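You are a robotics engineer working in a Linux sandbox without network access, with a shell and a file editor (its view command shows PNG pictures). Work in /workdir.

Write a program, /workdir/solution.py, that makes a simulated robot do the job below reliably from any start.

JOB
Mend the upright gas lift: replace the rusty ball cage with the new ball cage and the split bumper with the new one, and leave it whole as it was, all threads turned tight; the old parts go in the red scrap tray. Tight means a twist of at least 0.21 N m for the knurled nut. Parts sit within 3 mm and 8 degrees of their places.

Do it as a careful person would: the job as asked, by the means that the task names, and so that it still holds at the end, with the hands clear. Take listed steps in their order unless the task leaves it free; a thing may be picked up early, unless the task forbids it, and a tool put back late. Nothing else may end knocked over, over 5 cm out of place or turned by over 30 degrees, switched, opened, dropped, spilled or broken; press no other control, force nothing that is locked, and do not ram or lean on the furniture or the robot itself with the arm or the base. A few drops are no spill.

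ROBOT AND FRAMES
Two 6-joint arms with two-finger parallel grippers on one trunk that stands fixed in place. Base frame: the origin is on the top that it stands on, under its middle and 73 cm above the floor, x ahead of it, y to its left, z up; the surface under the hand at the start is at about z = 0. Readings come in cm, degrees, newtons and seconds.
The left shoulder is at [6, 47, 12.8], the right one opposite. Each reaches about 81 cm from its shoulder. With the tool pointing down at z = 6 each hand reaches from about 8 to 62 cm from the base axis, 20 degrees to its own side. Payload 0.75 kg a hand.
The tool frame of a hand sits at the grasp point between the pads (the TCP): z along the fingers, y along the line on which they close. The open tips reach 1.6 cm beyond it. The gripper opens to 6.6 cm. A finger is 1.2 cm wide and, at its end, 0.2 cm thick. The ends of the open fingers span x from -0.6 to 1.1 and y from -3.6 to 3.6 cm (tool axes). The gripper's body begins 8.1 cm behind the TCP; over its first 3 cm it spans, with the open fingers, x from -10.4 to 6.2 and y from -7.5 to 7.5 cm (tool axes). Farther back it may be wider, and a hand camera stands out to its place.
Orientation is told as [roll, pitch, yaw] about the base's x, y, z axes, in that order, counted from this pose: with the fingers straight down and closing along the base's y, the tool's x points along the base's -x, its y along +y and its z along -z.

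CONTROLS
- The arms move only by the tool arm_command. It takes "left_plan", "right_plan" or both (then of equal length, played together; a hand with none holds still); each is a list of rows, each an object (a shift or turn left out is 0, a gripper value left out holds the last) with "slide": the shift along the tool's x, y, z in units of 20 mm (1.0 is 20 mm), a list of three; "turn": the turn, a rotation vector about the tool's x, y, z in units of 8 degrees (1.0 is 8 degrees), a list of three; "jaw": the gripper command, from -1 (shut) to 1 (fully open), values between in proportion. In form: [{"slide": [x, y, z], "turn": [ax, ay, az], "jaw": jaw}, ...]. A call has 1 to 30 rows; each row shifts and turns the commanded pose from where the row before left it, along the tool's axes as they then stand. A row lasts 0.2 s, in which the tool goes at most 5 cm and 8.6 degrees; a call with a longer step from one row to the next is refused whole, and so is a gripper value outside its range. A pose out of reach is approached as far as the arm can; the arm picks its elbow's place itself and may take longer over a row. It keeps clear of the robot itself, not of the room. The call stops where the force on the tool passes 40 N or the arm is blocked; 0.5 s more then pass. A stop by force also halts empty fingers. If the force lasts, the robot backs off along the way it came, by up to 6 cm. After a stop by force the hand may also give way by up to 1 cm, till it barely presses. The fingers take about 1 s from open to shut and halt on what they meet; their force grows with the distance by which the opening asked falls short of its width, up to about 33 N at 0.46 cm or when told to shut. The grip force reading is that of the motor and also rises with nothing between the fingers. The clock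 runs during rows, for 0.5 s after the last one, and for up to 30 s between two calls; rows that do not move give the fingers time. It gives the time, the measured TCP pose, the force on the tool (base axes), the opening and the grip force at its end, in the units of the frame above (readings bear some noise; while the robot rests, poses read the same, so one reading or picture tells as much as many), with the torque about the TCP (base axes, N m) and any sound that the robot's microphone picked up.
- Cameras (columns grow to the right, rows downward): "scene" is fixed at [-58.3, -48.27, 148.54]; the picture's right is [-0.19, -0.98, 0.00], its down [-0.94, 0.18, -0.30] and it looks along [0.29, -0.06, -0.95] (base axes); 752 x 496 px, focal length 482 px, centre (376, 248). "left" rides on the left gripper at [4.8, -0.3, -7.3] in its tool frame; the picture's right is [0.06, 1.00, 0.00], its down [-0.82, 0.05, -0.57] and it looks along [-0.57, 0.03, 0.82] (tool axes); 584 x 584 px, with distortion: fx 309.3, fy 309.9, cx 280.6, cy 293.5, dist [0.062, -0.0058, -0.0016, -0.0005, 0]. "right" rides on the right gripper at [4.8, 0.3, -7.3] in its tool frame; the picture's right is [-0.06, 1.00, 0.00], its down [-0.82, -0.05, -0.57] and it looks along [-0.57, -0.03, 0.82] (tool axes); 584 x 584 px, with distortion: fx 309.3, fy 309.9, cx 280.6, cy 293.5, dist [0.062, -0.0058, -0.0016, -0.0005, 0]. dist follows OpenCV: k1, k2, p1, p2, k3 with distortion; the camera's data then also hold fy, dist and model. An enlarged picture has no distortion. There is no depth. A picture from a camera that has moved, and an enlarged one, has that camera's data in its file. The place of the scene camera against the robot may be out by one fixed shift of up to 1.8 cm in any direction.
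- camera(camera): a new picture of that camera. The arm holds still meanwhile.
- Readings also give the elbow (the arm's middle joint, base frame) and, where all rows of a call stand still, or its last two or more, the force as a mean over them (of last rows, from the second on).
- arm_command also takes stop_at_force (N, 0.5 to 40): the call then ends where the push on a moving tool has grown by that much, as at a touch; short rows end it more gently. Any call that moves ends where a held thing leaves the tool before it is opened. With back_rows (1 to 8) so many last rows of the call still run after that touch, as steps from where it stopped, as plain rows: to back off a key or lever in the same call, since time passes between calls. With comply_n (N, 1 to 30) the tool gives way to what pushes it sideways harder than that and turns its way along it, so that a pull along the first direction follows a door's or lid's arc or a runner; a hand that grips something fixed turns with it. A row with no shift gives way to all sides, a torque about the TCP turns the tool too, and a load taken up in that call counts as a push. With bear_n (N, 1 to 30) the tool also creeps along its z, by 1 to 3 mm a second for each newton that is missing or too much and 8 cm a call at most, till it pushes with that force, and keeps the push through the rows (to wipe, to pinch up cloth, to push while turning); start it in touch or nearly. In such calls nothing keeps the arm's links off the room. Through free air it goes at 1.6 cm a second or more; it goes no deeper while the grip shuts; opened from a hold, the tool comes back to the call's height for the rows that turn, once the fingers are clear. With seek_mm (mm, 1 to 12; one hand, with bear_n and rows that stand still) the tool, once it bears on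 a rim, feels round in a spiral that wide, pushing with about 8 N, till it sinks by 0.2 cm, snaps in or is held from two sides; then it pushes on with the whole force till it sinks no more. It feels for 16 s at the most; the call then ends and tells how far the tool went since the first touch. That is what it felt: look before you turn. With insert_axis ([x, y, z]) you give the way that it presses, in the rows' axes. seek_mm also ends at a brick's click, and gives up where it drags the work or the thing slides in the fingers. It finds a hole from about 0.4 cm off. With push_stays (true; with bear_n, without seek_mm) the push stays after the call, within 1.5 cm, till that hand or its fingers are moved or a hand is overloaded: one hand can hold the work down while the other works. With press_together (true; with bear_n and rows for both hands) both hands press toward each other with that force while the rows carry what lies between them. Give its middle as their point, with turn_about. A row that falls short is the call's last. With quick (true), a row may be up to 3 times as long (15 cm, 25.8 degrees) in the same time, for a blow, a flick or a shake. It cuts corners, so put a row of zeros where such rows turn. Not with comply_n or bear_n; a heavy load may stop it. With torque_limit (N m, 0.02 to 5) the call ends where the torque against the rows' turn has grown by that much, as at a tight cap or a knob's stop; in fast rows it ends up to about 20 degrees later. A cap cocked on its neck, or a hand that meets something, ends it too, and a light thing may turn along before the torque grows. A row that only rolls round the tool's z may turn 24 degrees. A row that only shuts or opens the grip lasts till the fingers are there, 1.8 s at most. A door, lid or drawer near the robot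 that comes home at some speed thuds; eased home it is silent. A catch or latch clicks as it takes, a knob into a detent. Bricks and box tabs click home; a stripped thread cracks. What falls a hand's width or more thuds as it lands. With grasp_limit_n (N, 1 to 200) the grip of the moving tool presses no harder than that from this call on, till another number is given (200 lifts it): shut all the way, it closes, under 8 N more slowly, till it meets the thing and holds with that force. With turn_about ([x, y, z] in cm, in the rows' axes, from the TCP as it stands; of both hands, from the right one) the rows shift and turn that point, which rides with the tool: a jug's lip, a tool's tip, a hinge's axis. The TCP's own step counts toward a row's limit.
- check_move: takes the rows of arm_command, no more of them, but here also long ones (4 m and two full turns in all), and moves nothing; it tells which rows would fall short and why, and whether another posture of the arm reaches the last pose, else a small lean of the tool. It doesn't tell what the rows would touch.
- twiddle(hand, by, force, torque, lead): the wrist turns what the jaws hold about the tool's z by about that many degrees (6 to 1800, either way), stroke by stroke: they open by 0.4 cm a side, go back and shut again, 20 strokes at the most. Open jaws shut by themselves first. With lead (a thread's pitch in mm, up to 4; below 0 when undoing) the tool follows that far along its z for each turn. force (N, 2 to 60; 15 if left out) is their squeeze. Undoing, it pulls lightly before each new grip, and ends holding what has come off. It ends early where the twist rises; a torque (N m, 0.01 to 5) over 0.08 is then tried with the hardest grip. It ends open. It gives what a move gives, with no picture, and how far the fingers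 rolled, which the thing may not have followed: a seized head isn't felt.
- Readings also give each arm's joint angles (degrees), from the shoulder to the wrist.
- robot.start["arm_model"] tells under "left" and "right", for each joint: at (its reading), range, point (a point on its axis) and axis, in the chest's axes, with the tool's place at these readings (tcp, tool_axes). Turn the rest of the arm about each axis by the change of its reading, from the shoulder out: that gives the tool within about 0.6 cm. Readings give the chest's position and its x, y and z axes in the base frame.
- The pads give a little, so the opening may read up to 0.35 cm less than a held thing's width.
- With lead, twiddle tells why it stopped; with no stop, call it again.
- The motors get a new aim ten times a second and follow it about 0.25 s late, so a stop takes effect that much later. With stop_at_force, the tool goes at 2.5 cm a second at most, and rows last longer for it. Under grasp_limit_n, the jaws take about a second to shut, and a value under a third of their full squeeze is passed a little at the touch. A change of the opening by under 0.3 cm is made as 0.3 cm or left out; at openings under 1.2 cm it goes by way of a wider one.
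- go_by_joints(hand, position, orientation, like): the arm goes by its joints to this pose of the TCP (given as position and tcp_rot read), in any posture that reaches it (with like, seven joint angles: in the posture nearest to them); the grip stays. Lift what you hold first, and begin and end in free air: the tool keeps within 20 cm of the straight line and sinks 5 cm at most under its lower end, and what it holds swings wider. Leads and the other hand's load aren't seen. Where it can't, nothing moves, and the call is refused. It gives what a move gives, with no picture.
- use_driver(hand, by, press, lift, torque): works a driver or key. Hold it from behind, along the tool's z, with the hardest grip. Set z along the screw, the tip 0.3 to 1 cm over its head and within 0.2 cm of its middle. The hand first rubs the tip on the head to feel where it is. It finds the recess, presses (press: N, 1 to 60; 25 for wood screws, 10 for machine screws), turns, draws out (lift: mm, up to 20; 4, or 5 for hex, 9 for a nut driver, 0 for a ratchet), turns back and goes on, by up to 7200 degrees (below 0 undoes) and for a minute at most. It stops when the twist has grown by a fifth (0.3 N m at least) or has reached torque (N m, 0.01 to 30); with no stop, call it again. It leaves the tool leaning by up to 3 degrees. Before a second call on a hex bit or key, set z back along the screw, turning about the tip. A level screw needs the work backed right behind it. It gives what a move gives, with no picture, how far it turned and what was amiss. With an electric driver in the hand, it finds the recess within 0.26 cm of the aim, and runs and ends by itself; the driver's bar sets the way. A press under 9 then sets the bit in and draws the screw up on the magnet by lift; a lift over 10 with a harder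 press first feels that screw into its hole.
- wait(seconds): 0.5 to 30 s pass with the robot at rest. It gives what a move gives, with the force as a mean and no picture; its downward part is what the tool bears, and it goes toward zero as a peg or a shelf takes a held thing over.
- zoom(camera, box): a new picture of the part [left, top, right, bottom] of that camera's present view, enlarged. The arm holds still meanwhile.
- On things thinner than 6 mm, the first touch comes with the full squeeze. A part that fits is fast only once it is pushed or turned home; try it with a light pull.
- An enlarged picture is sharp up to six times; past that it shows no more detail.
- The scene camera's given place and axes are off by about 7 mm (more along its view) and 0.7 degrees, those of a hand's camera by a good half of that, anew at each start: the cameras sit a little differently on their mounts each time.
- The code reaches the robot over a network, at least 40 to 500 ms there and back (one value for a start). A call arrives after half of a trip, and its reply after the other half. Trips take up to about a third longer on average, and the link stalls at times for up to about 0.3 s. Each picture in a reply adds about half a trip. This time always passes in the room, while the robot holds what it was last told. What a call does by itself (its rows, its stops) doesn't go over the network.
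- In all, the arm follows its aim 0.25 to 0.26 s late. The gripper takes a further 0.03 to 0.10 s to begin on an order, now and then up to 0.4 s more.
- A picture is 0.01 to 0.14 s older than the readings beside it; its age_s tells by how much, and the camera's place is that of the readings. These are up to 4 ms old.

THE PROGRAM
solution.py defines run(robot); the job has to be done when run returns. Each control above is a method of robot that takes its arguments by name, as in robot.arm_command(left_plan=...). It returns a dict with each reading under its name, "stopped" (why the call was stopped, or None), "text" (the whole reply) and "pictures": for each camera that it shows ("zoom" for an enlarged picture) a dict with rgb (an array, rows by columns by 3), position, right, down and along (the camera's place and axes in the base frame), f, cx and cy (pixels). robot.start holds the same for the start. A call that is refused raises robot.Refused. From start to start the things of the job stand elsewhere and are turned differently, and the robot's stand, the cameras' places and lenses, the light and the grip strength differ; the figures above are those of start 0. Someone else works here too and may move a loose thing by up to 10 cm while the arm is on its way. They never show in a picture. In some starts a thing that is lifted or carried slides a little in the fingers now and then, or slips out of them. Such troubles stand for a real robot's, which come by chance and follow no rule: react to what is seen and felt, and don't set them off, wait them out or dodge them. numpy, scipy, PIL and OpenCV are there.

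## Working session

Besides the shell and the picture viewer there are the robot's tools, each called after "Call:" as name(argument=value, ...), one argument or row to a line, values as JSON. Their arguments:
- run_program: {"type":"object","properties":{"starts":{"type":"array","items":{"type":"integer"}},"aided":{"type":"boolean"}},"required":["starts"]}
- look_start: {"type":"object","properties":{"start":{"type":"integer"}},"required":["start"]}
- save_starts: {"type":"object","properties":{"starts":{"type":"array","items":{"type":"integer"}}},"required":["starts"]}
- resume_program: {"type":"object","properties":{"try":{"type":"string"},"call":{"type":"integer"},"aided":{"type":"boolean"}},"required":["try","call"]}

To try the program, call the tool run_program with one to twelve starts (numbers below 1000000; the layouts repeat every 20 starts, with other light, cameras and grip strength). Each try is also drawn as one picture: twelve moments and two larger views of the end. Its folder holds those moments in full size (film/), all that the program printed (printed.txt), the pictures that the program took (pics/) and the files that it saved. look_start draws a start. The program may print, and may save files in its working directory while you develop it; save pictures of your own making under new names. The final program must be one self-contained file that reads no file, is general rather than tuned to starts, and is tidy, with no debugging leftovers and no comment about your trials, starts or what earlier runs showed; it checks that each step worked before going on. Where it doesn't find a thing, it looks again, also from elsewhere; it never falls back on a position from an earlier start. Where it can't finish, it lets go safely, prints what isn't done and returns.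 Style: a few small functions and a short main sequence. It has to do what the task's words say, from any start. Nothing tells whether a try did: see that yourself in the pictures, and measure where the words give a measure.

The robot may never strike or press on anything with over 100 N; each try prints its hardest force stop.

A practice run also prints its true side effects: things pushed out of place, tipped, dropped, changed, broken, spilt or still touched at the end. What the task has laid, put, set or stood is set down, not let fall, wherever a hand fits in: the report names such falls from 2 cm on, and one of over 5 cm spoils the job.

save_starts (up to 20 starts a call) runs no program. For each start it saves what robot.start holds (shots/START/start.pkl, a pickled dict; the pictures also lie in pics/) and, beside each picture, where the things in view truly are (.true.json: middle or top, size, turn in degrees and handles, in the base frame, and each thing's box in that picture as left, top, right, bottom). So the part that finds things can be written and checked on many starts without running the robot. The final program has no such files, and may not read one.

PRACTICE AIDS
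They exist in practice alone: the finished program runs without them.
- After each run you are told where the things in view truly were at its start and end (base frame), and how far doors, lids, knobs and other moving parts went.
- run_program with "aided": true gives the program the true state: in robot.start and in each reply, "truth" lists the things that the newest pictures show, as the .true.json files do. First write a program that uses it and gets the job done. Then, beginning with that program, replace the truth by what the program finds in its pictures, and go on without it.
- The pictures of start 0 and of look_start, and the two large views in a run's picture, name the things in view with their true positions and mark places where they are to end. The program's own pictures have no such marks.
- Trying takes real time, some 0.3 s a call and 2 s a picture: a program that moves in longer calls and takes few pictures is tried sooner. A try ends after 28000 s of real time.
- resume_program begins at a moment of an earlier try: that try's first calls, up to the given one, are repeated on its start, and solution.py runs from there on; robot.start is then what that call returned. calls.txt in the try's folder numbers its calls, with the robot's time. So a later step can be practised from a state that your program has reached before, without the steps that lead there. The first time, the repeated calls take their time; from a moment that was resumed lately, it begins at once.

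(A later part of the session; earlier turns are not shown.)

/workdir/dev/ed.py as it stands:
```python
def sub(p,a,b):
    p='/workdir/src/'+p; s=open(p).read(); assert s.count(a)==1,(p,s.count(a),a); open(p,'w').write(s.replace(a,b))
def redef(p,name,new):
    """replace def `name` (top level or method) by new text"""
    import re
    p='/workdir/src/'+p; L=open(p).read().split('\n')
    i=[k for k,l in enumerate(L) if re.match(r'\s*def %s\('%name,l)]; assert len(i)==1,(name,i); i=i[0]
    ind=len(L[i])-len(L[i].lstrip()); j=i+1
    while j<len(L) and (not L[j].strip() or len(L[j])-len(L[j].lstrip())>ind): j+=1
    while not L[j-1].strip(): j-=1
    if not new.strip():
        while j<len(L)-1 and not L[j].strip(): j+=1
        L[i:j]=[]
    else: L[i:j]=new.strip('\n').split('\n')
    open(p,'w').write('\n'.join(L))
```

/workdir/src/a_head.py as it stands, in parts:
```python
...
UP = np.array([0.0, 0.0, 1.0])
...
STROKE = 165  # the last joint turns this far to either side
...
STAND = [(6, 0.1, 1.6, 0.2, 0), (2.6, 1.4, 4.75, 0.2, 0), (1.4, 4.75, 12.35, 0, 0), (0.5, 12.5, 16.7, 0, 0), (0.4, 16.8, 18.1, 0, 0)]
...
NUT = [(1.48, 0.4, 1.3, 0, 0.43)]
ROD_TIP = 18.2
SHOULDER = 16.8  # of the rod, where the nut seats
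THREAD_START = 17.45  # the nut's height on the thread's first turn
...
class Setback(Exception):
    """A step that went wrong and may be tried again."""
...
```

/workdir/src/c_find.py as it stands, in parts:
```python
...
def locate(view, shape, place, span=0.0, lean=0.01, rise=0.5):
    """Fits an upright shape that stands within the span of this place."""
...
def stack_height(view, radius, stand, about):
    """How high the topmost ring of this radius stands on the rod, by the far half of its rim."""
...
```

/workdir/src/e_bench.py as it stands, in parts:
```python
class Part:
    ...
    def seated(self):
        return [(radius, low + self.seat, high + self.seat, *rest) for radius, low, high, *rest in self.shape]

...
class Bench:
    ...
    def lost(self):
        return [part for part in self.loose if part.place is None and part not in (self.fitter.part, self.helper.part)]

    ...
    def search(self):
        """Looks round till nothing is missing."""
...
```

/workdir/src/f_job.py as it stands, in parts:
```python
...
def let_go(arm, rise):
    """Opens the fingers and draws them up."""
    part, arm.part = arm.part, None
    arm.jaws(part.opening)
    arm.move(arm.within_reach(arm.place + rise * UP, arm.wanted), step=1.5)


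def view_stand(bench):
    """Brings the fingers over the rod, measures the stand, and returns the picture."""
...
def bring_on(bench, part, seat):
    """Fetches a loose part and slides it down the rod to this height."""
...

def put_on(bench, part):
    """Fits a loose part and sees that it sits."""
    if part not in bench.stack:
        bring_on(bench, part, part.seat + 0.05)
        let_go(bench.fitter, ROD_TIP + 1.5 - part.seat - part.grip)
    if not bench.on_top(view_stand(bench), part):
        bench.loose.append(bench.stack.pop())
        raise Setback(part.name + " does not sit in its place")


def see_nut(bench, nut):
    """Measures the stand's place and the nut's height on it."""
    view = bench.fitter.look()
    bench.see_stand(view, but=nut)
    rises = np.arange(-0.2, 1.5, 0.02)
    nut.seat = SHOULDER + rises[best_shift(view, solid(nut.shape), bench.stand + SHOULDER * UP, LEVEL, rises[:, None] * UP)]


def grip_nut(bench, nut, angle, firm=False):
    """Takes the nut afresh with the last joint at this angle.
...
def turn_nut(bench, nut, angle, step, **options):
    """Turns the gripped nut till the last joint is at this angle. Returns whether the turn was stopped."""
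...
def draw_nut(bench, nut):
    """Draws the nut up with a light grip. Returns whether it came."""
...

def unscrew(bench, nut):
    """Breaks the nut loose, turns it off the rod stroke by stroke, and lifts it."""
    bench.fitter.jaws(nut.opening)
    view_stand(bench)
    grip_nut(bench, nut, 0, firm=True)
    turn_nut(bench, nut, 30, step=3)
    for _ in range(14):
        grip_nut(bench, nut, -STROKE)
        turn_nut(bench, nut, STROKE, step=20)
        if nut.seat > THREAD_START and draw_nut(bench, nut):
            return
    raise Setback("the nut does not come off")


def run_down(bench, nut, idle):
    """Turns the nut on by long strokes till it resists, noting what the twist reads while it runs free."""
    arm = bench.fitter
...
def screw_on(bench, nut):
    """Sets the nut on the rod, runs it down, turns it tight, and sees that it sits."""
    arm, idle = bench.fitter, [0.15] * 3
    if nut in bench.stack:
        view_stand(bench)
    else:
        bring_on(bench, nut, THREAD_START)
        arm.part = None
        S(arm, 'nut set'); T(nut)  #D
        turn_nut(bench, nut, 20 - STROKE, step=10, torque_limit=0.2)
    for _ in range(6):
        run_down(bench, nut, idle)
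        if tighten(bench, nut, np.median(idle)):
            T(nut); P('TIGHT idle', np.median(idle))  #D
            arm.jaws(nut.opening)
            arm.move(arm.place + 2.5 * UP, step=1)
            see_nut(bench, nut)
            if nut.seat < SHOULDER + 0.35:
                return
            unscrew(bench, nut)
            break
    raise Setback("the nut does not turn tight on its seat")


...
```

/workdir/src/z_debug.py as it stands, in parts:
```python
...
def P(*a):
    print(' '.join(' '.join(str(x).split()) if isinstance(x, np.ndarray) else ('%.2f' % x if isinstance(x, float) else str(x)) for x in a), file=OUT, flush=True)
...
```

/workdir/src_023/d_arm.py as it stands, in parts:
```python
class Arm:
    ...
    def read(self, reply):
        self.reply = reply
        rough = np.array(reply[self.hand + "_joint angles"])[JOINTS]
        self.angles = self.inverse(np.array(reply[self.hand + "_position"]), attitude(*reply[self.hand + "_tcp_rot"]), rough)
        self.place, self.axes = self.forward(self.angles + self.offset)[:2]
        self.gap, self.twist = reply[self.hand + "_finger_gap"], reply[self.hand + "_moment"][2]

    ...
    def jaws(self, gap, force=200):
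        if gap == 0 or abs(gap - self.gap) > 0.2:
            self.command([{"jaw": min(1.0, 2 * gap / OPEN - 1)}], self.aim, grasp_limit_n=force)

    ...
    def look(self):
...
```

```bash
cd /workdir && for s in 201 202 203; do echo == $s; awk '/STEP take_off the knurled/,/STEP take_off the outer/' runs/029_start$s/out.txt | grep -E "grip nut|turned|truth|SETBACK|nut in tool|FAULT|held" | cut -c1-190 | head -48; done
```

```text
== 201
grip nut, rise -0.18 firm 1 #40 t52 l [31.25 13.52 19.62] [ 0.3 0.5 -52.8] gap 2.87 F [-2.5, 2.4, 0.4] Mz -0.05
      truth [([30.5, 14.0, 18.6], -90.0, 0)] stand [([30.5, 14.0, 10.3], -90.0, 0)]
      nut in tool [0.44 0. 1.63] 0.85
   turned 30 #42 t55 l [31.37 13.68 19.6 ] [ 0.5 0.4 -24.3] gap 2.87 F [-2.0, 4.5, -0.4] Mz -0.18
grip nut, rise 0.08 firm 0 #48 t62 l [30.92 13.92 19.99] [ 0.5 -0.3 140.6] gap 2.67 F [0.4, -1.4, -0.4] Mz -0.02
      truth [([30.5, 14.0, 18.6], -61.0, 0)] stand [([30.5, 14.0, 10.3], -90.0, 0)]
      nut in tool [0.12 0. 2. ] 0.91
   turned 165 #50 t66 l [30.94 13.98 20.09] [ 0.4 0.1 110.3] gap 2.67 F [-1.3, 1.0, 2.2] Mz -0.15
      nut in tool [ 0.11 -0. 2.01] 0.93
grip nut, rise 0.12 firm 0 #58 t75 l [30.88 13.96 20.06] [ 0.1 -0.2 140.8] gap 2.87 F [1.6, 0.3, -0.3] Mz -0.11
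      truth [([30.5, 14.0, 18.8], -91.0, 0)] stand [([30.5, 14.0, 10.3], -90.0, 0)]
      nut in tool [0.14 0. 1.98] 0.91
   turned 165 #60 t79 l [30.92 13.99 20.16] [ 0.1 -0.1 110.3] gap 2.87 F [-1.5, 1.8, 1.5] Mz -0.13
      nut in tool [0.13 0. 1.98] 0.84
grip nut, rise 0.26 firm 0 #66 t86 l [30.91 13.92 20.15] [ 0.1 0.2 141. ] gap 2.87 F [0.4, -1.4, -0.2] Mz 0.04
      truth [([30.5, 14.0, 18.9], -122.0, 0)] stand [([30.5, 14.0, 10.3], -90.0, 0)]
      nut in tool [ 0.07 -0. 1.97] 0.88
   turned 165 #68 t90 l [30.94 13.95 20.27] [ -0. -0. 110.1] gap 2.87 F [0.8, 0.1, 1.1] Mz -0.13
      nut in tool [0.07 0. 1.97] 0.89
grip nut, rise 0.48 firm 0 #76 t99 l [30.82 14. 20.25] [ -0.1 0.1 140.8] gap 2.67 F [-1.6, 1.9, 0.3] Mz -0.03
      truth [([30.5, 14.0, 19.0], -153.0, 0)] stand [([30.5, 14.0, 10.3], -90.0, 0)]
      nut in tool [ 0.18 -0.01 1.95] 0.90
   turned 165 #78 t103 l [30.92 14.04 20.36] [ -0.2 -0.1 109.9] gap 2.67 F [0.9, -0.5, 2.6] Mz -0.10
      nut in tool [ 0.18 -0. 1.93] 0.96
grip nut, rise 0.62 firm 0 #84 t110 l [30.83 14. 20.36] [ -0.1 0.1 140.9] gap 2.87 F [-1.9, 2.5, -0.2] Mz -0.06
      truth [([30.5, 14.0, 19.1], 177.0, 0)] stand [([30.5, 14.0, 10.3], -90.0, 0)]
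      nut in tool [ 0.19 -0. 1.92] 0.95
   turned 165 #86 t114 l [30.89 14.05 20.46] [ -0.2 0.1 110.2] gap 2.84 F [2.1, -1.1, 5.1] Mz -0.11
      nut in tool [0.16 0. 1.91] 0.94
grip nut, rise 0.72 firm 0 #93 t123 l [30.89 13.96 20.4 ] [ -0.6 0.2 140.8] gap 2.87 F [4.7, -6.2, 2.1] Mz 0.04
      truth [([30.5, 14.0, 19.2], 145.0, 0)] stand [([30.5, 14.0, 10.3], -90.0, 0)]
      nut in tool [ 0.11 -0. 1.84] 0.94
   turned 165 #95 t127 l [30.91 14.01 20.5 ] [ -0.7 -0.1 109.9] gap 2.87 F [2.6, -2.5, 3.6] Mz -0.15
      nut in tool [0.09 0. 1.83] 0.96
  #98 arm_command STOPPED stopped in row 8 (left hand): the held thing left the tool; the commanded pose is now the measured one
grip nut, rise 0.72 firm 0 #106 t141 l [30.87 13.92 20.62] [ 0.3 -0.3 141.9] gap 2.70 F [-0.1, 0.9, 0.4] Mz -0.09
      truth [([30.5, 14.0, 19.3], 117.0, 0)] stand [([30.5, 14.0, 10.3], -90.0, 0)]
      nut in tool [ 0.12 -0.01 1.95] 0.97
   turned 165 #108 t145 l [30.89 13.92 20.67] [ 0.3 0. 110. ] gap 2.70 F [1.0, -0.5, 1.7] Mz -0.10
      nut in tool [ 0.11 -0.01 1.93] 0.96
   held the knurled nut [ 0.11 -0.01 1.94] lean [-0.19 0.16] 0.90 1 0
FAULT draw_nut
SETBACK #120 the knurled nut has left the fingers
grip nut, rise 0.72 firm 1 #134 t176 l [31.14 13.66 20.42] [ 0.1 0.7 -53.2] gap 2.87 F [-1.9, 3.2, 0.6] Mz -0.01
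      truth [([30.5, 14.0, 19.4], 89.0, 0)] stand [([30.5, 14.0, 10.3], -90.0, 0)]
      nut in tool [0.32 0. 1.69] 0.91
   turned 30 #136 t179 l [31.33 13.72 20.41] [ 0.3 0.4 -24.5] gap 2.70 F [-0.2, 1.5, -0.3] Mz -0.13
grip nut, rise 0.84 firm 0 #144 t187 l [30.86 13.97 20.7 ] [ 0.6 -0.2 140.5] gap 2.87 F [1.0, -0.6, 0.3] Mz 0.02
== 202
grip nut, rise 0.00 firm 1 #39 t54 l [30.65 13.3 19.51] [ 0.3 0.5 -51. ] gap 2.89 F [1.3, -1.4, 0.1] Mz 0.05
      truth [([30.5, 14.0, 18.6], -90.0, 0)] stand [([30.5, 14.0, 10.3], -90.0, 0)]
      nut in tool [0.34 0.01 1.74] 0.75
   turned 30 #41 t57 l [30.74 13.4 19.5 ] [ 0.6 0.3 -22.9] gap 2.89 F [-0.6, 3.1, 0.6] Mz -0.23
grip nut, rise 0.02 firm 0 #48 t65 l [30.28 13.67 19.64] [ 0.6 -0.6 142.5] gap 2.66 F [0.7, -0.9, 0.0] Mz -0.12
      truth [([30.5, 14.0, 18.6], -61.0, 0)] stand [([30.5, 14.0, 10.3], -90.0, 0)]
      nut in tool [0.23 0.01 1.89] 0.85
   turned 165 #50 t69 l [30.37 13.75 19.76] [ 0.6 -0.2 112. ] gap 2.66 F [2.6, -2.9, 4.8] Mz -0.15
      nut in tool [0.23 0.01 1.89] 0.90
grip nut, rise 0.08 firm 0 #57 t78 l [30.28 13.68 19.69] [ 0.5 -0.5 142.4] gap 2.85 F [2.5, -1.5, 1.8] Mz -0.02
      truth [([30.5, 14.0, 18.8], -91.0, 0)] stand [([30.5, 14.0, 10.3], -90.0, 0)]
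      nut in tool [0.22 0.01 1.82] 0.91
   turned 165 #59 t82 l [30.38 13.74 19.79] [ 0.5 -0.4 111.8] gap 2.85 F [0.0, 0.9, 2.5] Mz -0.17
      nut in tool [0.19 0.01 1.84] 0.85
grip nut, rise 0.24 firm 0 #67 t92 l [30.31 13.67 19.77] [ 0.5 -0.2 142.6] gap 2.89 F [-0.1, 0.1, 1.1] Mz -0.05
      truth [([30.5, 14.0, 18.9], -123.0, 0)] stand [([30.5, 14.0, 10.3], -90.0, 0)]
      nut in tool [0.17 0.01 1.81] 0.87
   turned 165 #69 t96 l [30.4 13.73 19.87] [ 0.4 -0.2 111.7] gap 2.89 F [1.9, -2.1, 4.7] Mz -0.10
      nut in tool [0.17 0.01 1.8 ] 0.93
grip nut, rise 0.36 firm 0 #75 t104 l [30.34 13.63 19.86] [ 0.1 -0.2 142.7] gap 2.70 F [-0.8, 0.3, -0.2] Mz 0.13
      truth [([30.5, 14.0, 19.0], -151.0, 0)] stand [([30.5, 14.0, 10.3], -90.0, 0)]
      nut in tool [0.11 0. 1.76] 0.91
   turned 165 #77 t108 l [30.41 13.69 19.97] [ 0.2 -0.1 111.6] gap 2.66 F [1.9, -0.2, 2.4] Mz -0.16
      nut in tool [0.09 0.01 1.77] 0.95
grip nut, rise 0.50 firm 0 #84 t116 l [30.28 13.72 20. ] [ 0.1 0.1 142.5] gap 2.85 F [-4.9, 6.7, -0.2] Mz -0.03
      truth [([30.5, 14.0, 19.1], 178.0, 0)] stand [([30.5, 14.0, 10.3], -90.0, 0)]
      nut in tool [0.22 0.01 1.81] 0.95
   turned 165 #86 t120 l [30.46 13.6 20.1 ] [ -0.6 0.1 111.7] gap 2.66 F [-0.9, 0.7, 0.3] Mz -0.18
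      nut in tool [-0.03 0.02 1.79] 0.94
grip nut, rise 0.62 firm 0 #92 t128 l [30.34 13.69 20.09] [ -0.3 -0. 142.5] gap 2.89 F [-0.1, -0.6, -0.4] Mz 0.17
      truth [([30.5, 14.0, 19.2], 136.0, 0)] stand [([30.5, 14.0, 10.3], -90.0, 0)]
      nut in tool [0.11 0.01 1.79] 0.88
   turned 165 #94 t132 l [30.39 13.72 20.15] [ -0.2 -0.1 111.6] gap 2.85 F [3.1, -2.8, 4.1] Mz -0.14
      nut in tool [0.1 0.02 1.77] 0.93
grip nut, rise 0.74 firm 0 #101 t141 l [30.26 13.75 20.1 ] [ -0.1 -0.3 142.4] gap 2.89 F [-1.2, 1.4, -0.4] Mz 0.03
      truth [([30.5, 14.1, 19.3], 103.0, 0)] stand [([30.5, 14.1, 10.3], -90.0, 0)]
      nut in tool [0.23 0.02 1.68] 0.94
   turned 165 #103 t145 l [30.37 13.78 20.17] [ -0. 0.1 111.8] gap 2.89 F [0.6, -0.3, 0.1] Mz -0.12
      nut in tool [0.18 0.02 1.69] 0.93
   held the knurled nut [0.2 0.02 1.68] lean [-0.25 0.05] 0.93 1 0
   held the knurled nut [0.17 0.02 1.7 ] lean [0.43 0.05] 0.94 1 0
      truth [([32.4, 26.7, 1.9], -38.0, 1)] stand [([30.5, 14.1, 10.3], -90.0, 0)]
== 203
grip nut, rise -0.08 firm 1 #38 t52 l [32.02 14.13 19.75] [ -0.2 0.5 -53.4] gap 2.86 F [2.2, -0.6, 2.5] Mz -0.03
      truth [([30.5, 14.0, 18.6], -90.0, 0)] stand [([30.5, 14.0, 10.3], -90.0, 0)]
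      nut in tool [0.31 0.01 1.65] 0.84
   turned 30 #40 t55 l [32.09 14.26 19.76] [ 0. 0.5 -24.5] gap 2.86 F [-2.2, 2.7, -0.8] Mz -0.13
grip nut, rise 0.08 firm 0 #47 t63 l [31.68 14.53 19.82] [ 0.9 -0.2 140.8] gap 2.69 F [1.5, -2.8, 1.4] Mz 0.00
      truth [([30.5, 14.0, 18.6], -61.0, 0)] stand [([30.5, 14.0, 10.3], -90.0, 0)]
      nut in tool [0.18 0.02 1.77] 0.83
   turned 165 #49 t67 l [31.76 14.6 19.92] [ 0.8 0.1 109.8] gap 2.69 F [0.9, -0.2, 3.3] Mz -0.11
      nut in tool [0.18 0.01 1.74] 0.92
grip nut, rise 0.04 firm 0 #56 t75 l [31.65 14.54 20.12] [ 0.4 -0. 140.7] gap 2.86 F [-1.4, 0.4, -0.6] Mz 0.09
      truth [([30.5, 14.0, 18.8], -93.0, 0)] stand [([30.5, 14.0, 10.3], -90.0, 0)]
      nut in tool [0.19 0.01 1.98] 0.94
   turned 165 #58 t79 l [31.73 14.62 20.24] [ 0.3 -0. 110. ] gap 2.86 F [1.1, 0.4, 3.8] Mz -0.10
      nut in tool [0.2 0.01 1.94] 0.84
grip nut, rise 0.18 firm 0 #64 t86 l [31.66 14.54 20.22] [ 0.5 0.2 140.7] gap 2.88 F [-1.3, 1.6, -0.5] Mz 0.02
      truth [([30.5, 14.0, 18.9], -123.0, 0)] stand [([30.5, 14.0, 10.3], -90.0, 0)]
      nut in tool [0.18 0. 1.95] 0.88
   turned 165 #66 t91 l [31.74 14.58 20.33] [ 0.2 0.2 110. ] gap 2.88 F [-1.1, -0.4, 2.6] Mz -0.11
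      nut in tool [0.17 0.01 1.94] 0.95
grip nut, rise 0.32 firm 0 #72 t98 l [31.67 14.52 20.3 ] [ 0.4 0.3 140.9] gap 2.69 F [-0.2, 1.5, -0.2] Mz 0.03
      truth [([30.5, 14.0, 19.0], -153.0, 0)] stand [([30.5, 14.0, 10.3], -90.0, 0)]
      nut in tool [0.15 0. 1.94] 0.89
   turned 165 #74 t102 l [31.76 14.56 20.42] [ 0. -0. 109.8] gap 2.69 F [-2.4, 1.2, 2.3] Mz -0.13
      nut in tool [0.15 0.01 1.93] 0.95
grip nut, rise 0.44 firm 0 #81 t111 l [31.71 14.49 20.44] [ -0.1 0.1 140.6] gap 2.86 F [-2.9, 3.1, 0.2] Mz 0.02
      truth [([30.5, 14.0, 19.1], 176.0, 0)] stand [([30.5, 14.0, 10.3], -90.0, 0)]
      nut in tool [0.09 0.01 1.93] 0.94
   turned 165 #83 t115 l [31.78 14.51 20.54] [ -0.3 0.1 109.9] gap 2.86 F [-0.5, 0.6, 2.5] Mz -0.15
      nut in tool [0.08 0.01 1.91] 0.93
grip nut, rise 0.56 firm 0 #90 t123 l [31.76 14.46 20.52] [ -0.4 0.3 140.7] gap 2.88 F [1.4, -2.1, 1.1] Mz 0.01
      truth [([30.5, 14.0, 19.2], 145.0, 0)] stand [([30.5, 14.0, 10.3], -90.0, 0)]
      nut in tool [0.03 0.01 1.9 ] 0.89
   turned 165 #92 t127 l [31.77 14.47 20.62] [ -0.7 0. 110. ] gap 2.88 F [2.8, -2.5, 2.5] Mz -0.15
      nut in tool [0.03 0.02 1.87] 0.93
grip nut, rise 0.68 firm 0 #98 t134 l [31.73 14.44 20.62] [ -0.5 0.5 140.6] gap 2.71 F [0.8, 0.5, 0.5] Mz 0.14
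      truth [([30.5, 14.0, 19.3], 115.0, 0)] stand [([30.5, 14.0, 10.3], -90.0, 0)]
      nut in tool [ 0.03 -0.01 1.87] 0.94
   turned 165 #100 t138 l [31.78 14.48 20.68] [ -0.8 0.2 109.7] gap 2.69 F [1.3, -1.2, 1.6] Mz -0.12
      nut in tool [0.01 0.01 1.89] 0.96
   held the knurled nut [0.05 0.01 1.85] lean [-0.63 -0.23] 0.93 1 0
   held the knurled nut [0.04 0.01 1.88] lean [-0.15 -0.23] 0.88 1 0
      truth [([32.7, 26.9, 1.9], -25.0, 1)] stand [([30.5, 14.0, 10.3], -90.0, 0)]
```

```bash
cd /workdir && awk '/FAULT draw_nut/,/STEP take_off the outer/' runs/029_start201/out.txt | cut -c1-190 | head -50; for r in 025 026 027 028; do echo == $r; grep -E "grip nut|turned|truth|SETBACK|nut in tool|FAULT|held|STOP" runs/${r}_start108/out.txt | cut -c1-190 | head -12; done
```

```text
FAULT draw_nut
SETBACK #120 the knurled nut has left the fingers
   stand [30.94 13.89 1.16] 0.63
   on top the knurled nut 0.10
STEP take_off the knurled nut
   stand [30.92 13.9 1.21] 0.91
   stand [31.01 13.88 1.17] 0.61
grip nut, rise 0.72 firm 1 #134 t176 l [31.14 13.66 20.42] [ 0.1 0.7 -53.2] gap 2.87 F [-1.9, 3.2, 0.6] Mz -0.01
      truth [([30.5, 14.0, 19.4], 89.0, 0)] stand [([30.5, 14.0, 10.3], -90.0, 0)]
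      nut in tool [0.32 0. 1.69] 0.91
   turned 30 #136 t179 l [31.33 13.72 20.41] [ 0.3 0.4 -24.5] gap 2.70 F [-0.2, 1.5, -0.3] Mz -0.13
   stand [30.93 13.81 1.14] 0.63
grip nut, rise 0.84 firm 0 #144 t187 l [30.86 13.97 20.7 ] [ 0.6 -0.2 140.5] gap 2.87 F [1.0, -0.6, 0.3] Mz 0.02
      truth [([30.5, 14.0, 19.4], 89.0, 0)] stand [([30.5, 14.0, 10.3], -90.0, 0)]
      nut in tool [ 0.14 -0. 1.99] 0.93
  #146 arm_command STOPPED stopped in row 8 (left hand): the held thing left the tool; the commanded pose is now the measured one
   turned 165 #146 t190 l [32.16 15.02 21.03] [ 1.1 -0.2 -77.7] gap 0.00 F [2.9, -3.8, 3.1] Mz -0.01
      nut in tool [-0.64 -1.74 2.12] 0.43
SETBACK #147 the fingers slid off the knurled nut
STEP take_off the knurled nut
   stand [30.67 13.9 1.25] 0.62
   stand [30.71 13.93 1.16] 0.66
grip nut, rise 0.58 firm 1 #160 t206 l [30.97 13.56 20.5 ] [ 0. 0.2 -53.3] gap 2.87 F [4.4, -5.3, 2.5] Mz -0.04
      truth [([30.2, 14.1, 19.4], 45.0, 0)] stand [([30.2, 14.1, 10.3], -84.0, 0)]
      nut in tool [ 0.52 -0. 1.79] 0.90
   turned 30 #162 t208 l [31.11 13.74 20.49] [ 0.2 0.2 -24.9] gap 2.87 F [3.1, -2.6, 3.5] Mz -0.15
   stand [30.68 13.82 1.2 ] 0.67
grip nut, rise 0.84 firm 0 #170 t217 l [30.66 13.98 20.72] [ 0.3 -0.3 140.4] gap 2.67 F [1.0, -0.1, -0.1] Mz -0.08
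      truth [([30.2, 14.1, 19.4], 73.0, 0)] stand [([30.2, 14.1, 10.3], -84.0, 0)]
      nut in tool [0.01 0. 2.02] 0.96
   turned 165 #172 t222 l [30.65 13.95 20.75] [ 0.3 -0.1 109.6] gap 2.67 F [-1.0, 1.6, 0.6] Mz -0.10
      nut in tool [ 0.01 -0. 2.02] 0.99
   held the knurled nut [ 0.04 -0. 1.99] lean [-0.81 0.07] 0.92 1 0
   held the knurled nut [ 0.01 -0. 2.02] lean [-0.29 0.06] 0.94 1 0
down the knurled nut #183 t236 l [32.32 26.89 3.21] [-0.1 0. 0.1] gap 2.67 F [-2.3, 1.6, 3.6] Mz -0.06
      truth [([31.9, 27.0, 1.9], -67.0, 1)] stand [([30.2, 14.1, 10.3], -84.0, 0)]
STEP take_off the outer tube
== 025
== 026
== 027
== 028grep: runs/025_start108/out.txt: No such file or directory
grep: runs/026_start108/out.txt: No such file or directory
grep: runs/027_start108/out.txt: No such file or directory
grep: runs/028_start108/out.txt: No such file or directory
```

```bash
cd /workdir && cat > dev/nz.py <<'E'
import re,sys,glob
for d in sorted(glob.glob('runs/%s_*'%sys.argv[1])):
    L=open(d+'/out.txt').read().split('\n')
    i=[k for k,l in enumerate(L) if 'STEP take_off the knurled' in l][0]
    num=lambda s:[float(x) for x in re.findall(r'-?\d+\.?\d*',s)]
    st=[l for l in L[i:] if l.startswith('   stand')][0]
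    g=[k for k in range(i,len(L)) if L[k].startswith('grip nut')][0]
    az=num(re.search(r'\[(.*?)\]',L[g]).group(1))[2]; nz=num(L[g+2])[2]
    out='%s stand %s seated reads %.2f'%(d,num(st),az-nz-num(st)[2]-16.8)
    j=[k for k,l in enumerate(L) if l.startswith('nut set')]
    if j:
        st=[l for l in L[:j[-1]] if l.startswith('   stand')][-1]
        g=[k for k in range(j[-1],len(L)) if L[k].startswith('grip nut')]
        if g:
            g=g[-1]
            az=num(re.search(r'\[(.*?)\]',L[g]).group(1))[2]; nz=num(L[g+2])[2]
            out+='  end: stand %s seated reads %.2f'%(num(st),az-nz-num(st)[2]-16.8)
    print(out)
E
python3 dev/nz.py 029
```

```text
runs/029_start200 stand [29.99, 7.97, 1.13, 0.78] seated reads 0.03  end: stand [30.03, 7.97, 1.1, 0.9] seated reads 0.04
runs/029_start201 stand [30.99, 13.86, 1.18, 0.83] seated reads 0.01  end: stand [30.62, 13.99, 1.18, 0.92] seated reads -0.02
runs/029_start202 stand [30.41, 13.52, 0.94, 0.81] seated reads 0.03  end: stand [30.41, 13.57, 0.91, 0.91] seated reads 0.09
runs/029_start203 stand [31.83, 14.41, 1.27, 0.81] seated reads 0.03  end: stand [31.84, 14.39, 1.27, 0.91] seated reads 0.01
runs/029_start204 stand [29.4, 13.79, 1.04, 0.79] seated reads 0.04
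runs/029_start205 stand [29.77, 14.0, 1.25, 0.81] seated reads -0.04
runs/029_start206 stand [30.7, 14.15, 1.11, 0.78] seated reads 0.03
runs/029_start207 stand [29.49, 13.14, 1.17, 0.75] seated reads 0.05  end: stand [29.51, 13.2, 1.13, 0.93] seated reads 0.08
runs/029_start208 stand [30.28, 13.65, 1.06, 0.76] seated reads 0.03
runs/029_start209 stand [31.54, 14.21, 1.12, 0.78] seated reads -0.01
runs/029_start210 stand [30.74, 8.81, 1.14, 0.81] seated reads 0.02  end: stand [30.72, 8.82, 1.12, 0.91] seated reads -0.01
runs/029_start211 stand [30.81, 8.64, 1.11, 0.81] seated reads 0.05
```

```bash
cd /workdir && cp -r src src_ctx6_begin && cat > /tmp/e1.py <<'E'
exec(open('/workdir/dev/ed.py').read())
redef('e_bench.py','shape','''
    def shape(self):
        return STAND + [drum for part in self.stack for drum in part.seated()]
''')
redef('e_bench.py','see_stand','''
    def see_stand(self, view):
        """Measures the stand's place anew, if need be without its top part. Returns whether the picture shows it well enough."""
        for shape, span, least in ((self.shape(), 0, 0.6), (self.shape(), 1.5, 0.52), (self.shape()[:-1], 1.5, 0.75)):
            place, _, match = locate(view, shape, self.stand, span, lean=0.1)
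            P('   stand', place, match)  #D
            if match > least:
                self.stand = place
                return True
        return False
''')
redef('e_bench.py','on_top','''
    def see_nut(self, view, nut):
        """Measures the nut's height on the rod, and by it the stand's place. Returns whether the nut is there."""
        fits = [locate(view, nut.shape, self.stand + height * UP, span=0.6) for height in np.linspace(SHOULDER, THREAD_START, 3)]
        place, _, match = max(fits, key=lambda found: found[2])
        P('   nut', place - self.stand - SHOULDER * UP, match)  #D
        if match > 0.6:
            nut.seat = place[2] - self.stand[2]
            self.stand = place - nut.seat * UP
        return match > 0.6

    def on_top(self, view, part):
        """Whether the stack ends with this part."""
        if part.shape is NUT:
            return self.see_nut(view, part)
        over = stack_height(view, part.radius, self.stand) - part.seat - part.height
        P('   on top', part.name, over)  #D
        return -0.25 < over < 0.42
''')
E
python3 /tmp/e1.py; diff src_023/c_find.py src/c_find.py; grep -n "def on_top" -A8 src_023/e_bench.py
```

```text
59c59
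< def stack_height(view, radius, stand):
---
> def stack_height(view, radius, stand, about):
65c65
<     places = stand + 15 * UP + grid((0.04, 0.04), (0.04, 0.04), (3, 0.05))
---
>     places = stand + about * UP + grid((0.04, 0.04), (0.04, 0.04), (3, 0.05))
207:    def on_top(self, view, part):
208-        """Whether the stack ends with this part's top."""
209-        over = stack_height(view, part.radius, self.stand) - part.seat - part.height
210-        P('   on top', part.name, over)  #D
211-        pickle.dump((view.rgb, view.eye, view.axes, view.focal, view.centre, view.dist, view.board, view.masked, self.stand, part.name, [p.name for p in self.stack]), open('dbg/top%03d.pkl' % REC.n, 'wb'))  #D
212-        return -0.25 < over < 0.42
213-
214-
```

```bash
cd /workdir && cp src_023/c_find.py src/c_find.py; for s in 206 207; do echo == $s; awk '/STEP take_off the knurled/,/STEP take_off the outer/' runs/029_start$s/out.txt | grep -E "^   stand|SETBACK" | head -24 | tr '\n' ';'; done
```

```text
== 206
   stand [30.7 14.15 1.11] 0.78;   stand [30.78 14.1 1.1 ] 0.65;   stand [30.63 14.08 1.05] 0.52;   stand [30.64 14.08 1.17] 0.55;   stand [30.63 14.11 1.2 ] 0.62;   stand [30.66 14.13 1.32] 0.63;   stand [30.64 14.14 1.37] 0.55;   stand [30.65 14.14 1.38] 0.55;   stand [30.64 14.11 1.48] 0.54;   stand [30.64 14.11 1.48] 0.54;   stand [30.62 14.16 1.54] 0.53;   stand [30.62 14.16 1.54] 0.54;   stand [30.65 14.18 1.65] 0.46;   stand [30.65 14.18 1.74] 0.47;   stand [30.64 14.17 1.51] 0.53;   stand [30.64 14.17 1.51] 0.53;   stand [30.62 14.16 1.51] 0.49;   stand [30.62 14.16 1.51] 0.49;   stand [30.61 14.13 1.63] 0.51;   stand [30.61 14.14 1.73] 0.53;   stand [30.6 14.17 1.67] 0.48;   stand [30.6 14.18 1.84] 0.51;   stand [30.61 14.18 1.71] 0.49;   stand [30.61 14.19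 1.86] 0.54;== 207
   stand [29.49 13.14 1.17] 0.75;   stand [29.59 13.14 1.08] 0.68;   stand [29.55 13.11 1.19] 0.57;   stand [29.55 13.11 1.19] 0.57;   stand [29.51 13.09 1.16] 0.50;   stand [29.52 13.09 1.37] 0.54;   stand [29.54 13.12 1.51] 0.53;   stand [29.53 13.15 1.48] 0.56;   stand [29.57 13.09 1.66] 0.52;   stand [29.57 13.09 1.66] 0.52;   stand [29.54 13.12 1.62] 0.51;   stand [29.54 13.12 1.62] 0.51;   stand [29.53 13.12 1.48] 0.47;   stand [29.53 13.13 1.76] 0.49;   stand [29.54 13.14 1.5 ] 0.44;   stand [29.54 13.14 1.56] 0.50;   stand [29.58 13.1 1.53] 0.43;   stand [29.58 13.1 1.53] 0.43;   stand [29.59 13.13 1.64] 0.48;   stand [29.59 13.13 1.66] 0.49;   stand [29.53 13.1 1.38] 0.43;   stand [29.53 13.1 1.38] 0.43;   stand [29.56 13.11 1.48] 0.44;   stand [29.56 13.11 1.48] 0.44;
```

```bash
cd /workdir && cat > /tmp/e2.py <<'E'
exec(open('/workdir/dev/ed.py').read())
redef('f_job.py','see_nut','')
sub('f_job.py','''def put_on(bench, part):''','''def check_seated(bench, part):
    """Looks whether the part sits on top of the stack; if not, it counts as lost."""
    if not bench.on_top(view_stand(bench), part):
        bench.loose.append(bench.stack.pop())
        bench.fitter.last_part = part
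        raise Setback(part.name + " does not sit in its place")


def put_on(bench, part):''')
redef('f_job.py','put_on','''
def put_on(bench, part):
    """Fits a loose part and sees that it sits."""
    if part not in bench.stack:
        bring_on(bench, part, part.seat + 0.05)
        let_go(bench.fitter, ROD_TIP + 1.5 - part.seat - part.grip)
    check_seated(bench, part)
''')
sub('f_job.py','''    see_nut(bench, nut)
    target = bench.stand''','''    if not bench.see_nut(arm.look(), nut):
        raise Setback(nut.name + " is not where it was")
    target = bench.stand''')
redef('f_job.py','unscrew','''
def unscrew(bench, nut):
    """Breaks the nut loose, turns it off the rod stroke by stroke, and lifts it."""
    arm = bench.fitter
    arm.jaws(nut.opening)
    check_seated(bench, nut)
    grip_nut(bench, nut, 0, firm=True)
    turn_nut(bench, nut, 30, step=3)
    for strokes in range(12):
        bench.see_nut(arm.look(), nut)
        if (nut.seat > THREAD_START or strokes > 7) and draw_nut(bench, nut):
            return
        grip_nut(bench, nut, -STROKE)
        turn_nut(bench, nut, STROKE, step=15, torque_limit=0.2)
    raise Setback("the nut does not come off")
''')
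sub('f_job.py','''    if nut in bench.stack:
        view_stand(bench)
    else:''','''    if nut in bench.stack:
        check_seated(bench, nut)
    else:''')
sub('f_job.py','''            see_nut(bench, nut)
            if nut.seat < SHOULDER + 0.35:
''','''            check_seated(bench, nut)
            if nut.seat < SHOULDER + 0.25:
''')
E
python3 /tmp/e2.py; sed -n '/^def grip_nut/,/^def persist/p' src/f_job.py; grep -n "SETBACK\|FAULT\|STOPPED" runs/029_start205/out.txt | cut -c1-200 | head -20
```

```text
def grip_nut(bench, nut, angle, firm=False):
    """Takes the nut afresh with the last joint at this angle.
    It is held near the wrist's axis for long strokes, or firmly in the middle of the pads for short ones."""
    arm = bench.fitter
    arm.jaws(nut.opening)
    arm.roll(angle)
    if not bench.see_nut(arm.look(), nut):
        raise Setback(nut.name + " is not where it was")
    target = bench.stand + (nut.seat + nut.grip + TIP) * UP - (PAD if firm else PAD / 2) * arm.axes[:, 0]
    if arm.place[2] > target[2] + 0.6 or np.hypot(*arm.axes[:2, 2]) > 0.04:
        arm.move(target + 0.3 * UP, righting(-arm.axes[:, 2]) @ arm.axes, step=0.8)
    arm.settle(target, 0.12, 0.12)
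    arm.jaws(0)
    S(arm, 'grip nut, rise %.2f firm %d' % (nut.seat - SHOULDER, firm)); T(nut); NUTX(bench, nut)  #D
    if not arm.grips(nut):
        raise Setback("the fingers missed " + nut.name)


def turn_nut(bench, nut, angle, step, **options):
    """Turns the gripped nut till the last joint is at this angle. Returns whether the turn was stopped."""
    arm = bench.fitter
    stopped = arm.roll(angle, step, **options)
    S(arm, '   turned %d' % angle); abs(angle) > 140 and NUTX(bench, nut)  #D
    if not arm.grips(nut) or level_distance(arm.place, bench.stand) > 0.8:
        raise Setback("the fingers slid off " + nut.name)
    return bool(stopped)


def draw_nut(bench, nut):
    """Draws the nut up with a light grip. Returns whether it came."""
    arm = bench.fitter
    arm.take(nut, bench.stand + nut.seat * UP)
    arm.jaws(0, force=6)
    with suppress(Setback):
        arm.move(arm.place + 1.6 * UP, step=0.4, learn=False)
    arm.jaws(0)
    if arm.grips(nut):
        with suppress(Setback):
            arm.see_held(arm.look())
        if arm.holds_well(nut):
            bench.loose.append(bench.stack.pop())
            return True
    arm.part = None
    return False


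def unscrew(bench, nut):
    """Breaks the nut loose, turns it off the rod stroke by stroke, and lifts it."""
    arm = bench.fitter
    arm.jaws(nut.opening)
    check_seated(bench, nut)
    grip_nut(bench, nut, 0, firm=True)
    turn_nut(bench, nut, 30, step=3)
    for strokes in range(12):
        bench.see_nut(arm.look(), nut)
        if (nut.seat > THREAD_START or strokes > 7) and draw_nut(bench, nut):
            return
        grip_nut(bench, nut, -STROKE)
        turn_nut(bench, nut, STROKE, step=15, torque_limit=0.2)
    raise Setback("the nut does not come off")


def run_down(bench, nut, idle):
    """Turns the nut on by long strokes till it resists, noting what the twist reads while it runs free."""
    arm = bench.fitter
    for _ in range(10):
        grip_nut(bench, nut, STROKE)
        for angle in np.linspace(STROKE, 20 - STROKE, 4)[1:]:
            if turn_nut(bench, nut, angle, step=6, torque_limit=0.14) or arm.twist > np.median(idle) + 0.13:
                return
            idle.append(arm.twist)
    raise Setback("the nut does not run down")


def tighten(bench, nut, idle):
    """Turns the nut on by short, firm strokes till it is tight. False if it runs free instead."""
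    arm = bench.fitter
    for angle in (60, 40) * 6:
        grip_nut(bench, nut, angle, firm=True)
        for _ in range(10):
            turn_nut(bench, nut, arm.side * arm.aim[5] - 2.5, step=3)
            if arm.twist > idle + TIGHT:
                return True
        if arm.twist < idle + 0.07:
            break
    return False


def screw_on(bench, nut):
    """Sets the nut on the rod, runs it down, turns it tight, and sees that it sits."""
    arm, idle = bench.fitter, [0.15] * 3
    if nut in bench.stack:
        check_seated(bench, nut)
    else:
        bring_on(bench, nut, THREAD_START)
        arm.part = None
        S(arm, 'nut set'); T(nut)  #D
        turn_nut(bench, nut, 20 - STROKE, step=10, torque_limit=0.2)
    for _ in range(6):
        run_down(bench, nut, idle)
        if tighten(bench, nut, np.median(idle)):
            T(nut); P('TIGHT idle', np.median(idle))  #D
            arm.jaws(nut.opening)
            arm.move(arm.place + 2.5 * UP, step=1)
            check_seated(bench, nut)
            if nut.seat < SHOULDER + 0.25:
                return
            unscrew(bench, nut)
            break
    raise Setback("the nut does not turn tight on its seat")


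def recover(bench):
    """After a setback: draws the busy hand up, and looks whether a part that it lost has slid down the rod."""
    arm = bench.busy
    part = arm.last_part
    if not (arm.part and arm.grips(part)):
        arm.part = None
        arm.jaws(min(OPEN, max(4, arm.gap + 1.4)))
    on_rod = level_distance(arm.place, bench.stand) < 2
    height = bench.stand[2] + ROD_TIP + TIP + 1.3 + arm.hang() if on_rod else arm.place[2] + 2
    arm.move(arm.within_reach(np.r_[arm.place[:2], height], arm.wanted), step=0.8)
    if part in bench.lost() and arm is bench.fitter and bench.on_top(view_stand(bench), part):
        bench.loose.remove(part)
        bench.stack.append(part)


def persist(bench, step, part):
67:  #106 arm_command STOPPED stopped in row 8 (left hand): the held thing left the tool; the commanded pose is now the measured one
241:FAULT lift
242:SETBACK #423 the new ball cage has left the fingers
277:  #492 arm_command STOPPED stopped in row 2 (left hand): the force on the tool passed its limit at 40 N (the readings are from after the stop); the commanded pose is now the measured one
278:SETBACK #492 stopped in row 2 (left hand): the force on the tool passed its limit at 40 N (the readings are from after the stop); the commanded pose is now the measured one
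384:  #629 arm_command STOPPED stopped in row 5 (left hand): the held thing left the tool; the commanded pose is now the measured one
386:SETBACK #629 stopped in row 5 (left hand): the held thing left the tool; the commanded pose is now the measured one
395:SETBACK #645 the fingers missed the knurled nut
402:SETBACK #658 the fingers missed the knurled nut
409:SETBACK #671 the fingers missed the knurled nut
416:SETBACK #685 the fingers missed the knurled nut
423:SETBACK #698 the fingers missed the knurled nut
```

```bash
cd /workdir && sed -n '241,300p;372,390p' runs/029_start205/out.txt | cut -c1-200
```

```text
FAULT lift
SETBACK #423 the new ball cage has left the fingers
   stand [29.78 14.04 1.16] 0.80
   on top the new ball cage -0.63
STEP put_on the new ball cage
   spotted? the new ball cage [38.17 26.89 -0.52] 0.73 tone [-0.47 -0.07 -0.05] dist 33
   spotted? the new ball cage [38.25 33.26 -1.1 ] 0.79 tone [-0.45 -0.07 -0.06] dist 34
   spotted? the new ball cage [26. 0.88 1.72] 0.90 tone [0.18 0.1 0.22] dist 38
   spotted? the new ball cage [25.82 0.94 2.01] 0.95 tone [0.28 0.11 0.23] dist 14
   spotted? the new ball cage [25.81 0.91 2.02] 0.96 tone [0.07 0.1 0.22] dist 12
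   unsettled [-0.03 0.15 -0.24]
shut the new ball cage #456 t604 l [25.99 0.98 3.92] [ 0. 0.2 60.3] gap 2.44 F [0.2, 0.3, 0.0] Mz 0.01
      truth [([26.6, 0.9, 2.4], -86.0, 0)] stand [([30.5, 14.1, 10.3], -90.0, 0)]
      off [ 0.03 -0.19 0.29]
shut the new ball cage #470 t618 l [26.01 1.12 3.62] [ 0.2 0. 60.3] gap 2.44 F [2.1, -2.6, -0.4] Mz -0.02
      truth [([26.6, 0.9, 2.4], -87.0, 0)] stand [([30.5, 14.1, 10.3], -90.0, 0)]
      off [ 0.05 -0.05 -0.01]
   held the new ball cage [0.18 0.01 1.69] lean [0.72 0.14] 0.98 1 0
   held the new ball cage [0.18 0.01 1.68] lean [0.61 0.14] 0.95 1 0
   stand [29.82 14.03 1.16] 0.86
   held the new ball cage [0.19 0.01 1.68] lean [0.64 0.13] 0.94 1 0
   stand [29.8 14.04 1.12] 0.91
   held the new ball cage [0.19 0.01 1.68] lean [0.63 0.13] 0.97 1 0
   stand [29.79 14.01 1.14] 0.92
lined up 1 #483 t633 l [30.02 13.97 21.39] [-0.4 0.6 0.1] gap 2.44 F [0.3, -0.6, -0.1] Mz -0.07
      truth [([30.5, 14.0, 20.1], -147.0, 1)] stand [([30.5, 14.1, 10.3], -90.0, 0)]
     lower 18.04 [0. 0.] [-0.02 -0.13 0.1 ] [1.0, -0.7, 3.4]
     lower 17.50 [0. 0.] [-0.07 -0.09 0.3 ] [0.4, -4.4, 3.2]
   held the new ball cage [0.19 0.01 1.67] lean [0.55 0.13] 0.99 1 0
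      truth [([30.4, 13.9, 19.3], -147.0, 1)] stand [([30.5, 14.1, 10.3], -90.0, 0)]
     lower 17.23 [0. 0.] [ 0.09 -0.05 0.17] [4.5, -4.3, 2.8]
     lower 16.67 [0. 0.] [0.04 0. 0.12] [3.5, -4.3, 2.4]
     lower 16.10 [0. 0.] [-0.01 0.06 -0.05] [3.4, -4.3, 2.2]
   held the new ball cage [0.19 0.01 1.67] lean [0.6 0.13] 0.86 1 0
      truth [([30.5, 14.1, 17.6], -147.0, 1)] stand [([30.5, 14.1, 10.3], -90.0, 0)]
     lower 15.50 [0. 0.] [ 0. 0.03 -0.13] [-2.3, 1.8, 1.7]
  #492 arm_command STOPPED stopped in row 2 (left hand): the force on the tool passed its limit at 40 N (the readings are from after the stop); the commanded pose is now the measured one
SETBACK #492 stopped in row 2 (left hand): the force on the tool passed its limit at 40 N (the readings are from after the stop); the commanded pose is now the measured one
STEP put_on the new ball cage
   held the new ball cage [0.17 0.01 1.66] lean [2.89 0.14] 0.91 1 0
   stand [29.8 14.04 1.16] 0.81
   held the new ball cage [0.17 0.01 1.66] lean [3.09 0.14] 0.94 1 0
   stand [29.78 14.02 1.17] 0.88
   held the new ball cage [0.17 0.01 1.66] lean [3.08 0.15] 0.97 1 0
   stand [29.79 14.06 1.15] 0.87
lined up 1 #501 t650 l [30.03 13.95 21.29] [-0.1 3.4 -0.2] gap 2.42 F [-1.2, 0.8, -1.1] Mz 0.06
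      truth [([30.4, 14.0, 20.1], -148.0, 1)] stand [([30.5, 14.1, 10.3], -90.0, 0)]
     lower 18.00 [0. 0.] [-0.04 -0.09 -0.03] [6.1, -8.8, 2.9]
     lower 17.50 [0. 0.] [ 0.05 -0.03 -0.01] [2.9, -4.2, 1.7]
   held the new ball cage [0.17 0.01 1.66] lean [3.22 0.15] 0.92 1 0
      truth [([30.5, 14.0, 19.1], -148.0, 1)] stand [([30.5, 14.1, 10.3], -90.0, 0)]
     lower 16.79 [0. 0.] [ 0.06 -0.02 0.09] [2.9, -4.0, 3.0]
     lower 16.10 [0. 0.] [-0. -0.06 0.23] [3.1, -3.5, 3.1]
   held the new ball cage [0.17 0.01 1.67] lean [3.26 0.16] 0.89 1 0
      truth [([30.5, 14.0, 17.9], -148.0, 1)] stand [([30.5, 14.1, 10.3], -90.0, 0)]
     lower 15.64 [0. 0.] [ 0.01 -0.07 0.12] [0.9, -1.4, 2.2]
     lower 14.95 [0. 0.] [-0.01 -0.08 0.29] [1.7, -4.0, 2.5]
   held the new ball cage [0.17 0.01 1.67] lean [3.21 0.16] 0.81 1 0
      truth [([30.5, 14.0, 16.8], -148.0, 1)] stand [([30.5, 14.1, 10.3], -90.0, 0)]
     lower 14.95 [0. 0.] [-0.01 -0.08 0.28] [2.5, -3.8, 2.9]
     lower 6.05 [0. 0.] [0.03 0.03 0.1 ] [1.3, -1.0, 4.2]
   held the outer tube [0.36 0.01 8.8 ] lean [-0.42 -0.09] 0.90 1 0
      truth [([30.5, 14.0, 12.6], -91.0, 1)] stand [([30.5, 14.1, 10.3], -90.0, 0)]
   stand [29.8 14.05 1.22] 0.82
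   on top the outer tube 0.00
STEP screw_on the knurled nut
   spotted? the knurled nut [31.71 27.01 1.16] 0.95 tone [-1.18 -0.17 -0.78] dist 15
   spotted? the knurled nut [31.73 26.99 1.2 ] 0.94 tone [-1. -0.15 -0.76] dist 13
shut the knurled nut #626 t780 l [31.72 26.95 3.02] [ 0.3 0.6 -0.4] gap 2.86 F [-3.2, 2.5, -1.1] Mz 0.05
      truth [([32.3, 27.0, 1.9], -53.0, 0)] stand [([30.5, 14.1, 10.3], -90.0, 0)]
      off [-0.01 -0.04 0.11]
   held the knurled nut [-0.04 0.01 1.78] lean [0.84 0.31] 0.89 1 0
  #629 arm_command STOPPED stopped in row 5 (left hand): the held thing left the tool; the commanded pose is now the measured one
  #629 arm_command {'heard': 'thud'}
SETBACK #629 stopped in row 5 (left hand): the held thing left the tool; the commanded pose is now the measured one
   stand [29.78 14.02 1.19] 0.79
   on top the knurled nut 0.00
STEP screw_on the knurled nut
   stand [29.78 14.03 1.2 ] 0.61
```

```bash
cd /workdir && cat dev/cl.py; python3 dev/cl.py 029_start205 486 495; python3 dev/cl.py 029_start205 620 631
```

```text
import pickle,sys
L=pickle.load(open(sys.argv[1]+'/log.pkl','rb'));h=sys.argv[4] if len(sys.argv)>4 else 'left'
for i in range(int(sys.argv[2]),int(sys.argv[3])+1):
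    n,k,o=L[i]
    if n=='camera': print(i,'camera'); continue
    rows=k.get(h+'_plan',[])
    print(i,len(rows),'J' if rows and 'jaw' in rows[0] else ' ',{a:b for a,b in k.items() if 'plan' not in a},o.get('time'),o.get(h+'_position'),o.get(h+'_tcp_rot'),'q6',o[h+'_joint angles'][6],'gap',o.get(h+'_finger_gap'),'F',o[h+'_contact_force'],'M',o[h+'_moment'],[ (t['centre'],t['yaw']) for t in o.get('truth',[]) if t['name'] in ('knurled nut','piston stand')], (o.get('stopped') or '')[:50])Traceback (most recent call last):
  File "/workdir/dev/cl.py", line 2, in <module>
    L=pickle.load(open(sys.argv[1]+'/log.pkl','rb'));h=sys.argv[4] if len(sys.argv)>4 else 'left'
                  ~~~~^^^^^^^^^^^^^^^^^^^^^^^^^^^^^
FileNotFoundError: [Errno 2] No such file or directory: '029_start205/log.pkl'
Traceback (most recent call last):
  File "/workdir/dev/cl.py", line 2, in <module>
    L=pickle.load(open(sys.argv[1]+'/log.pkl','rb'));h=sys.argv[4] if len(sys.argv)>4 else 'left'
                  ~~~~^^^^^^^^^^^^^^^^^^^^^^^^^^^^^
FileNotFoundError: [Errno 2] No such file or directory: '029_start205/log.pkl'
```

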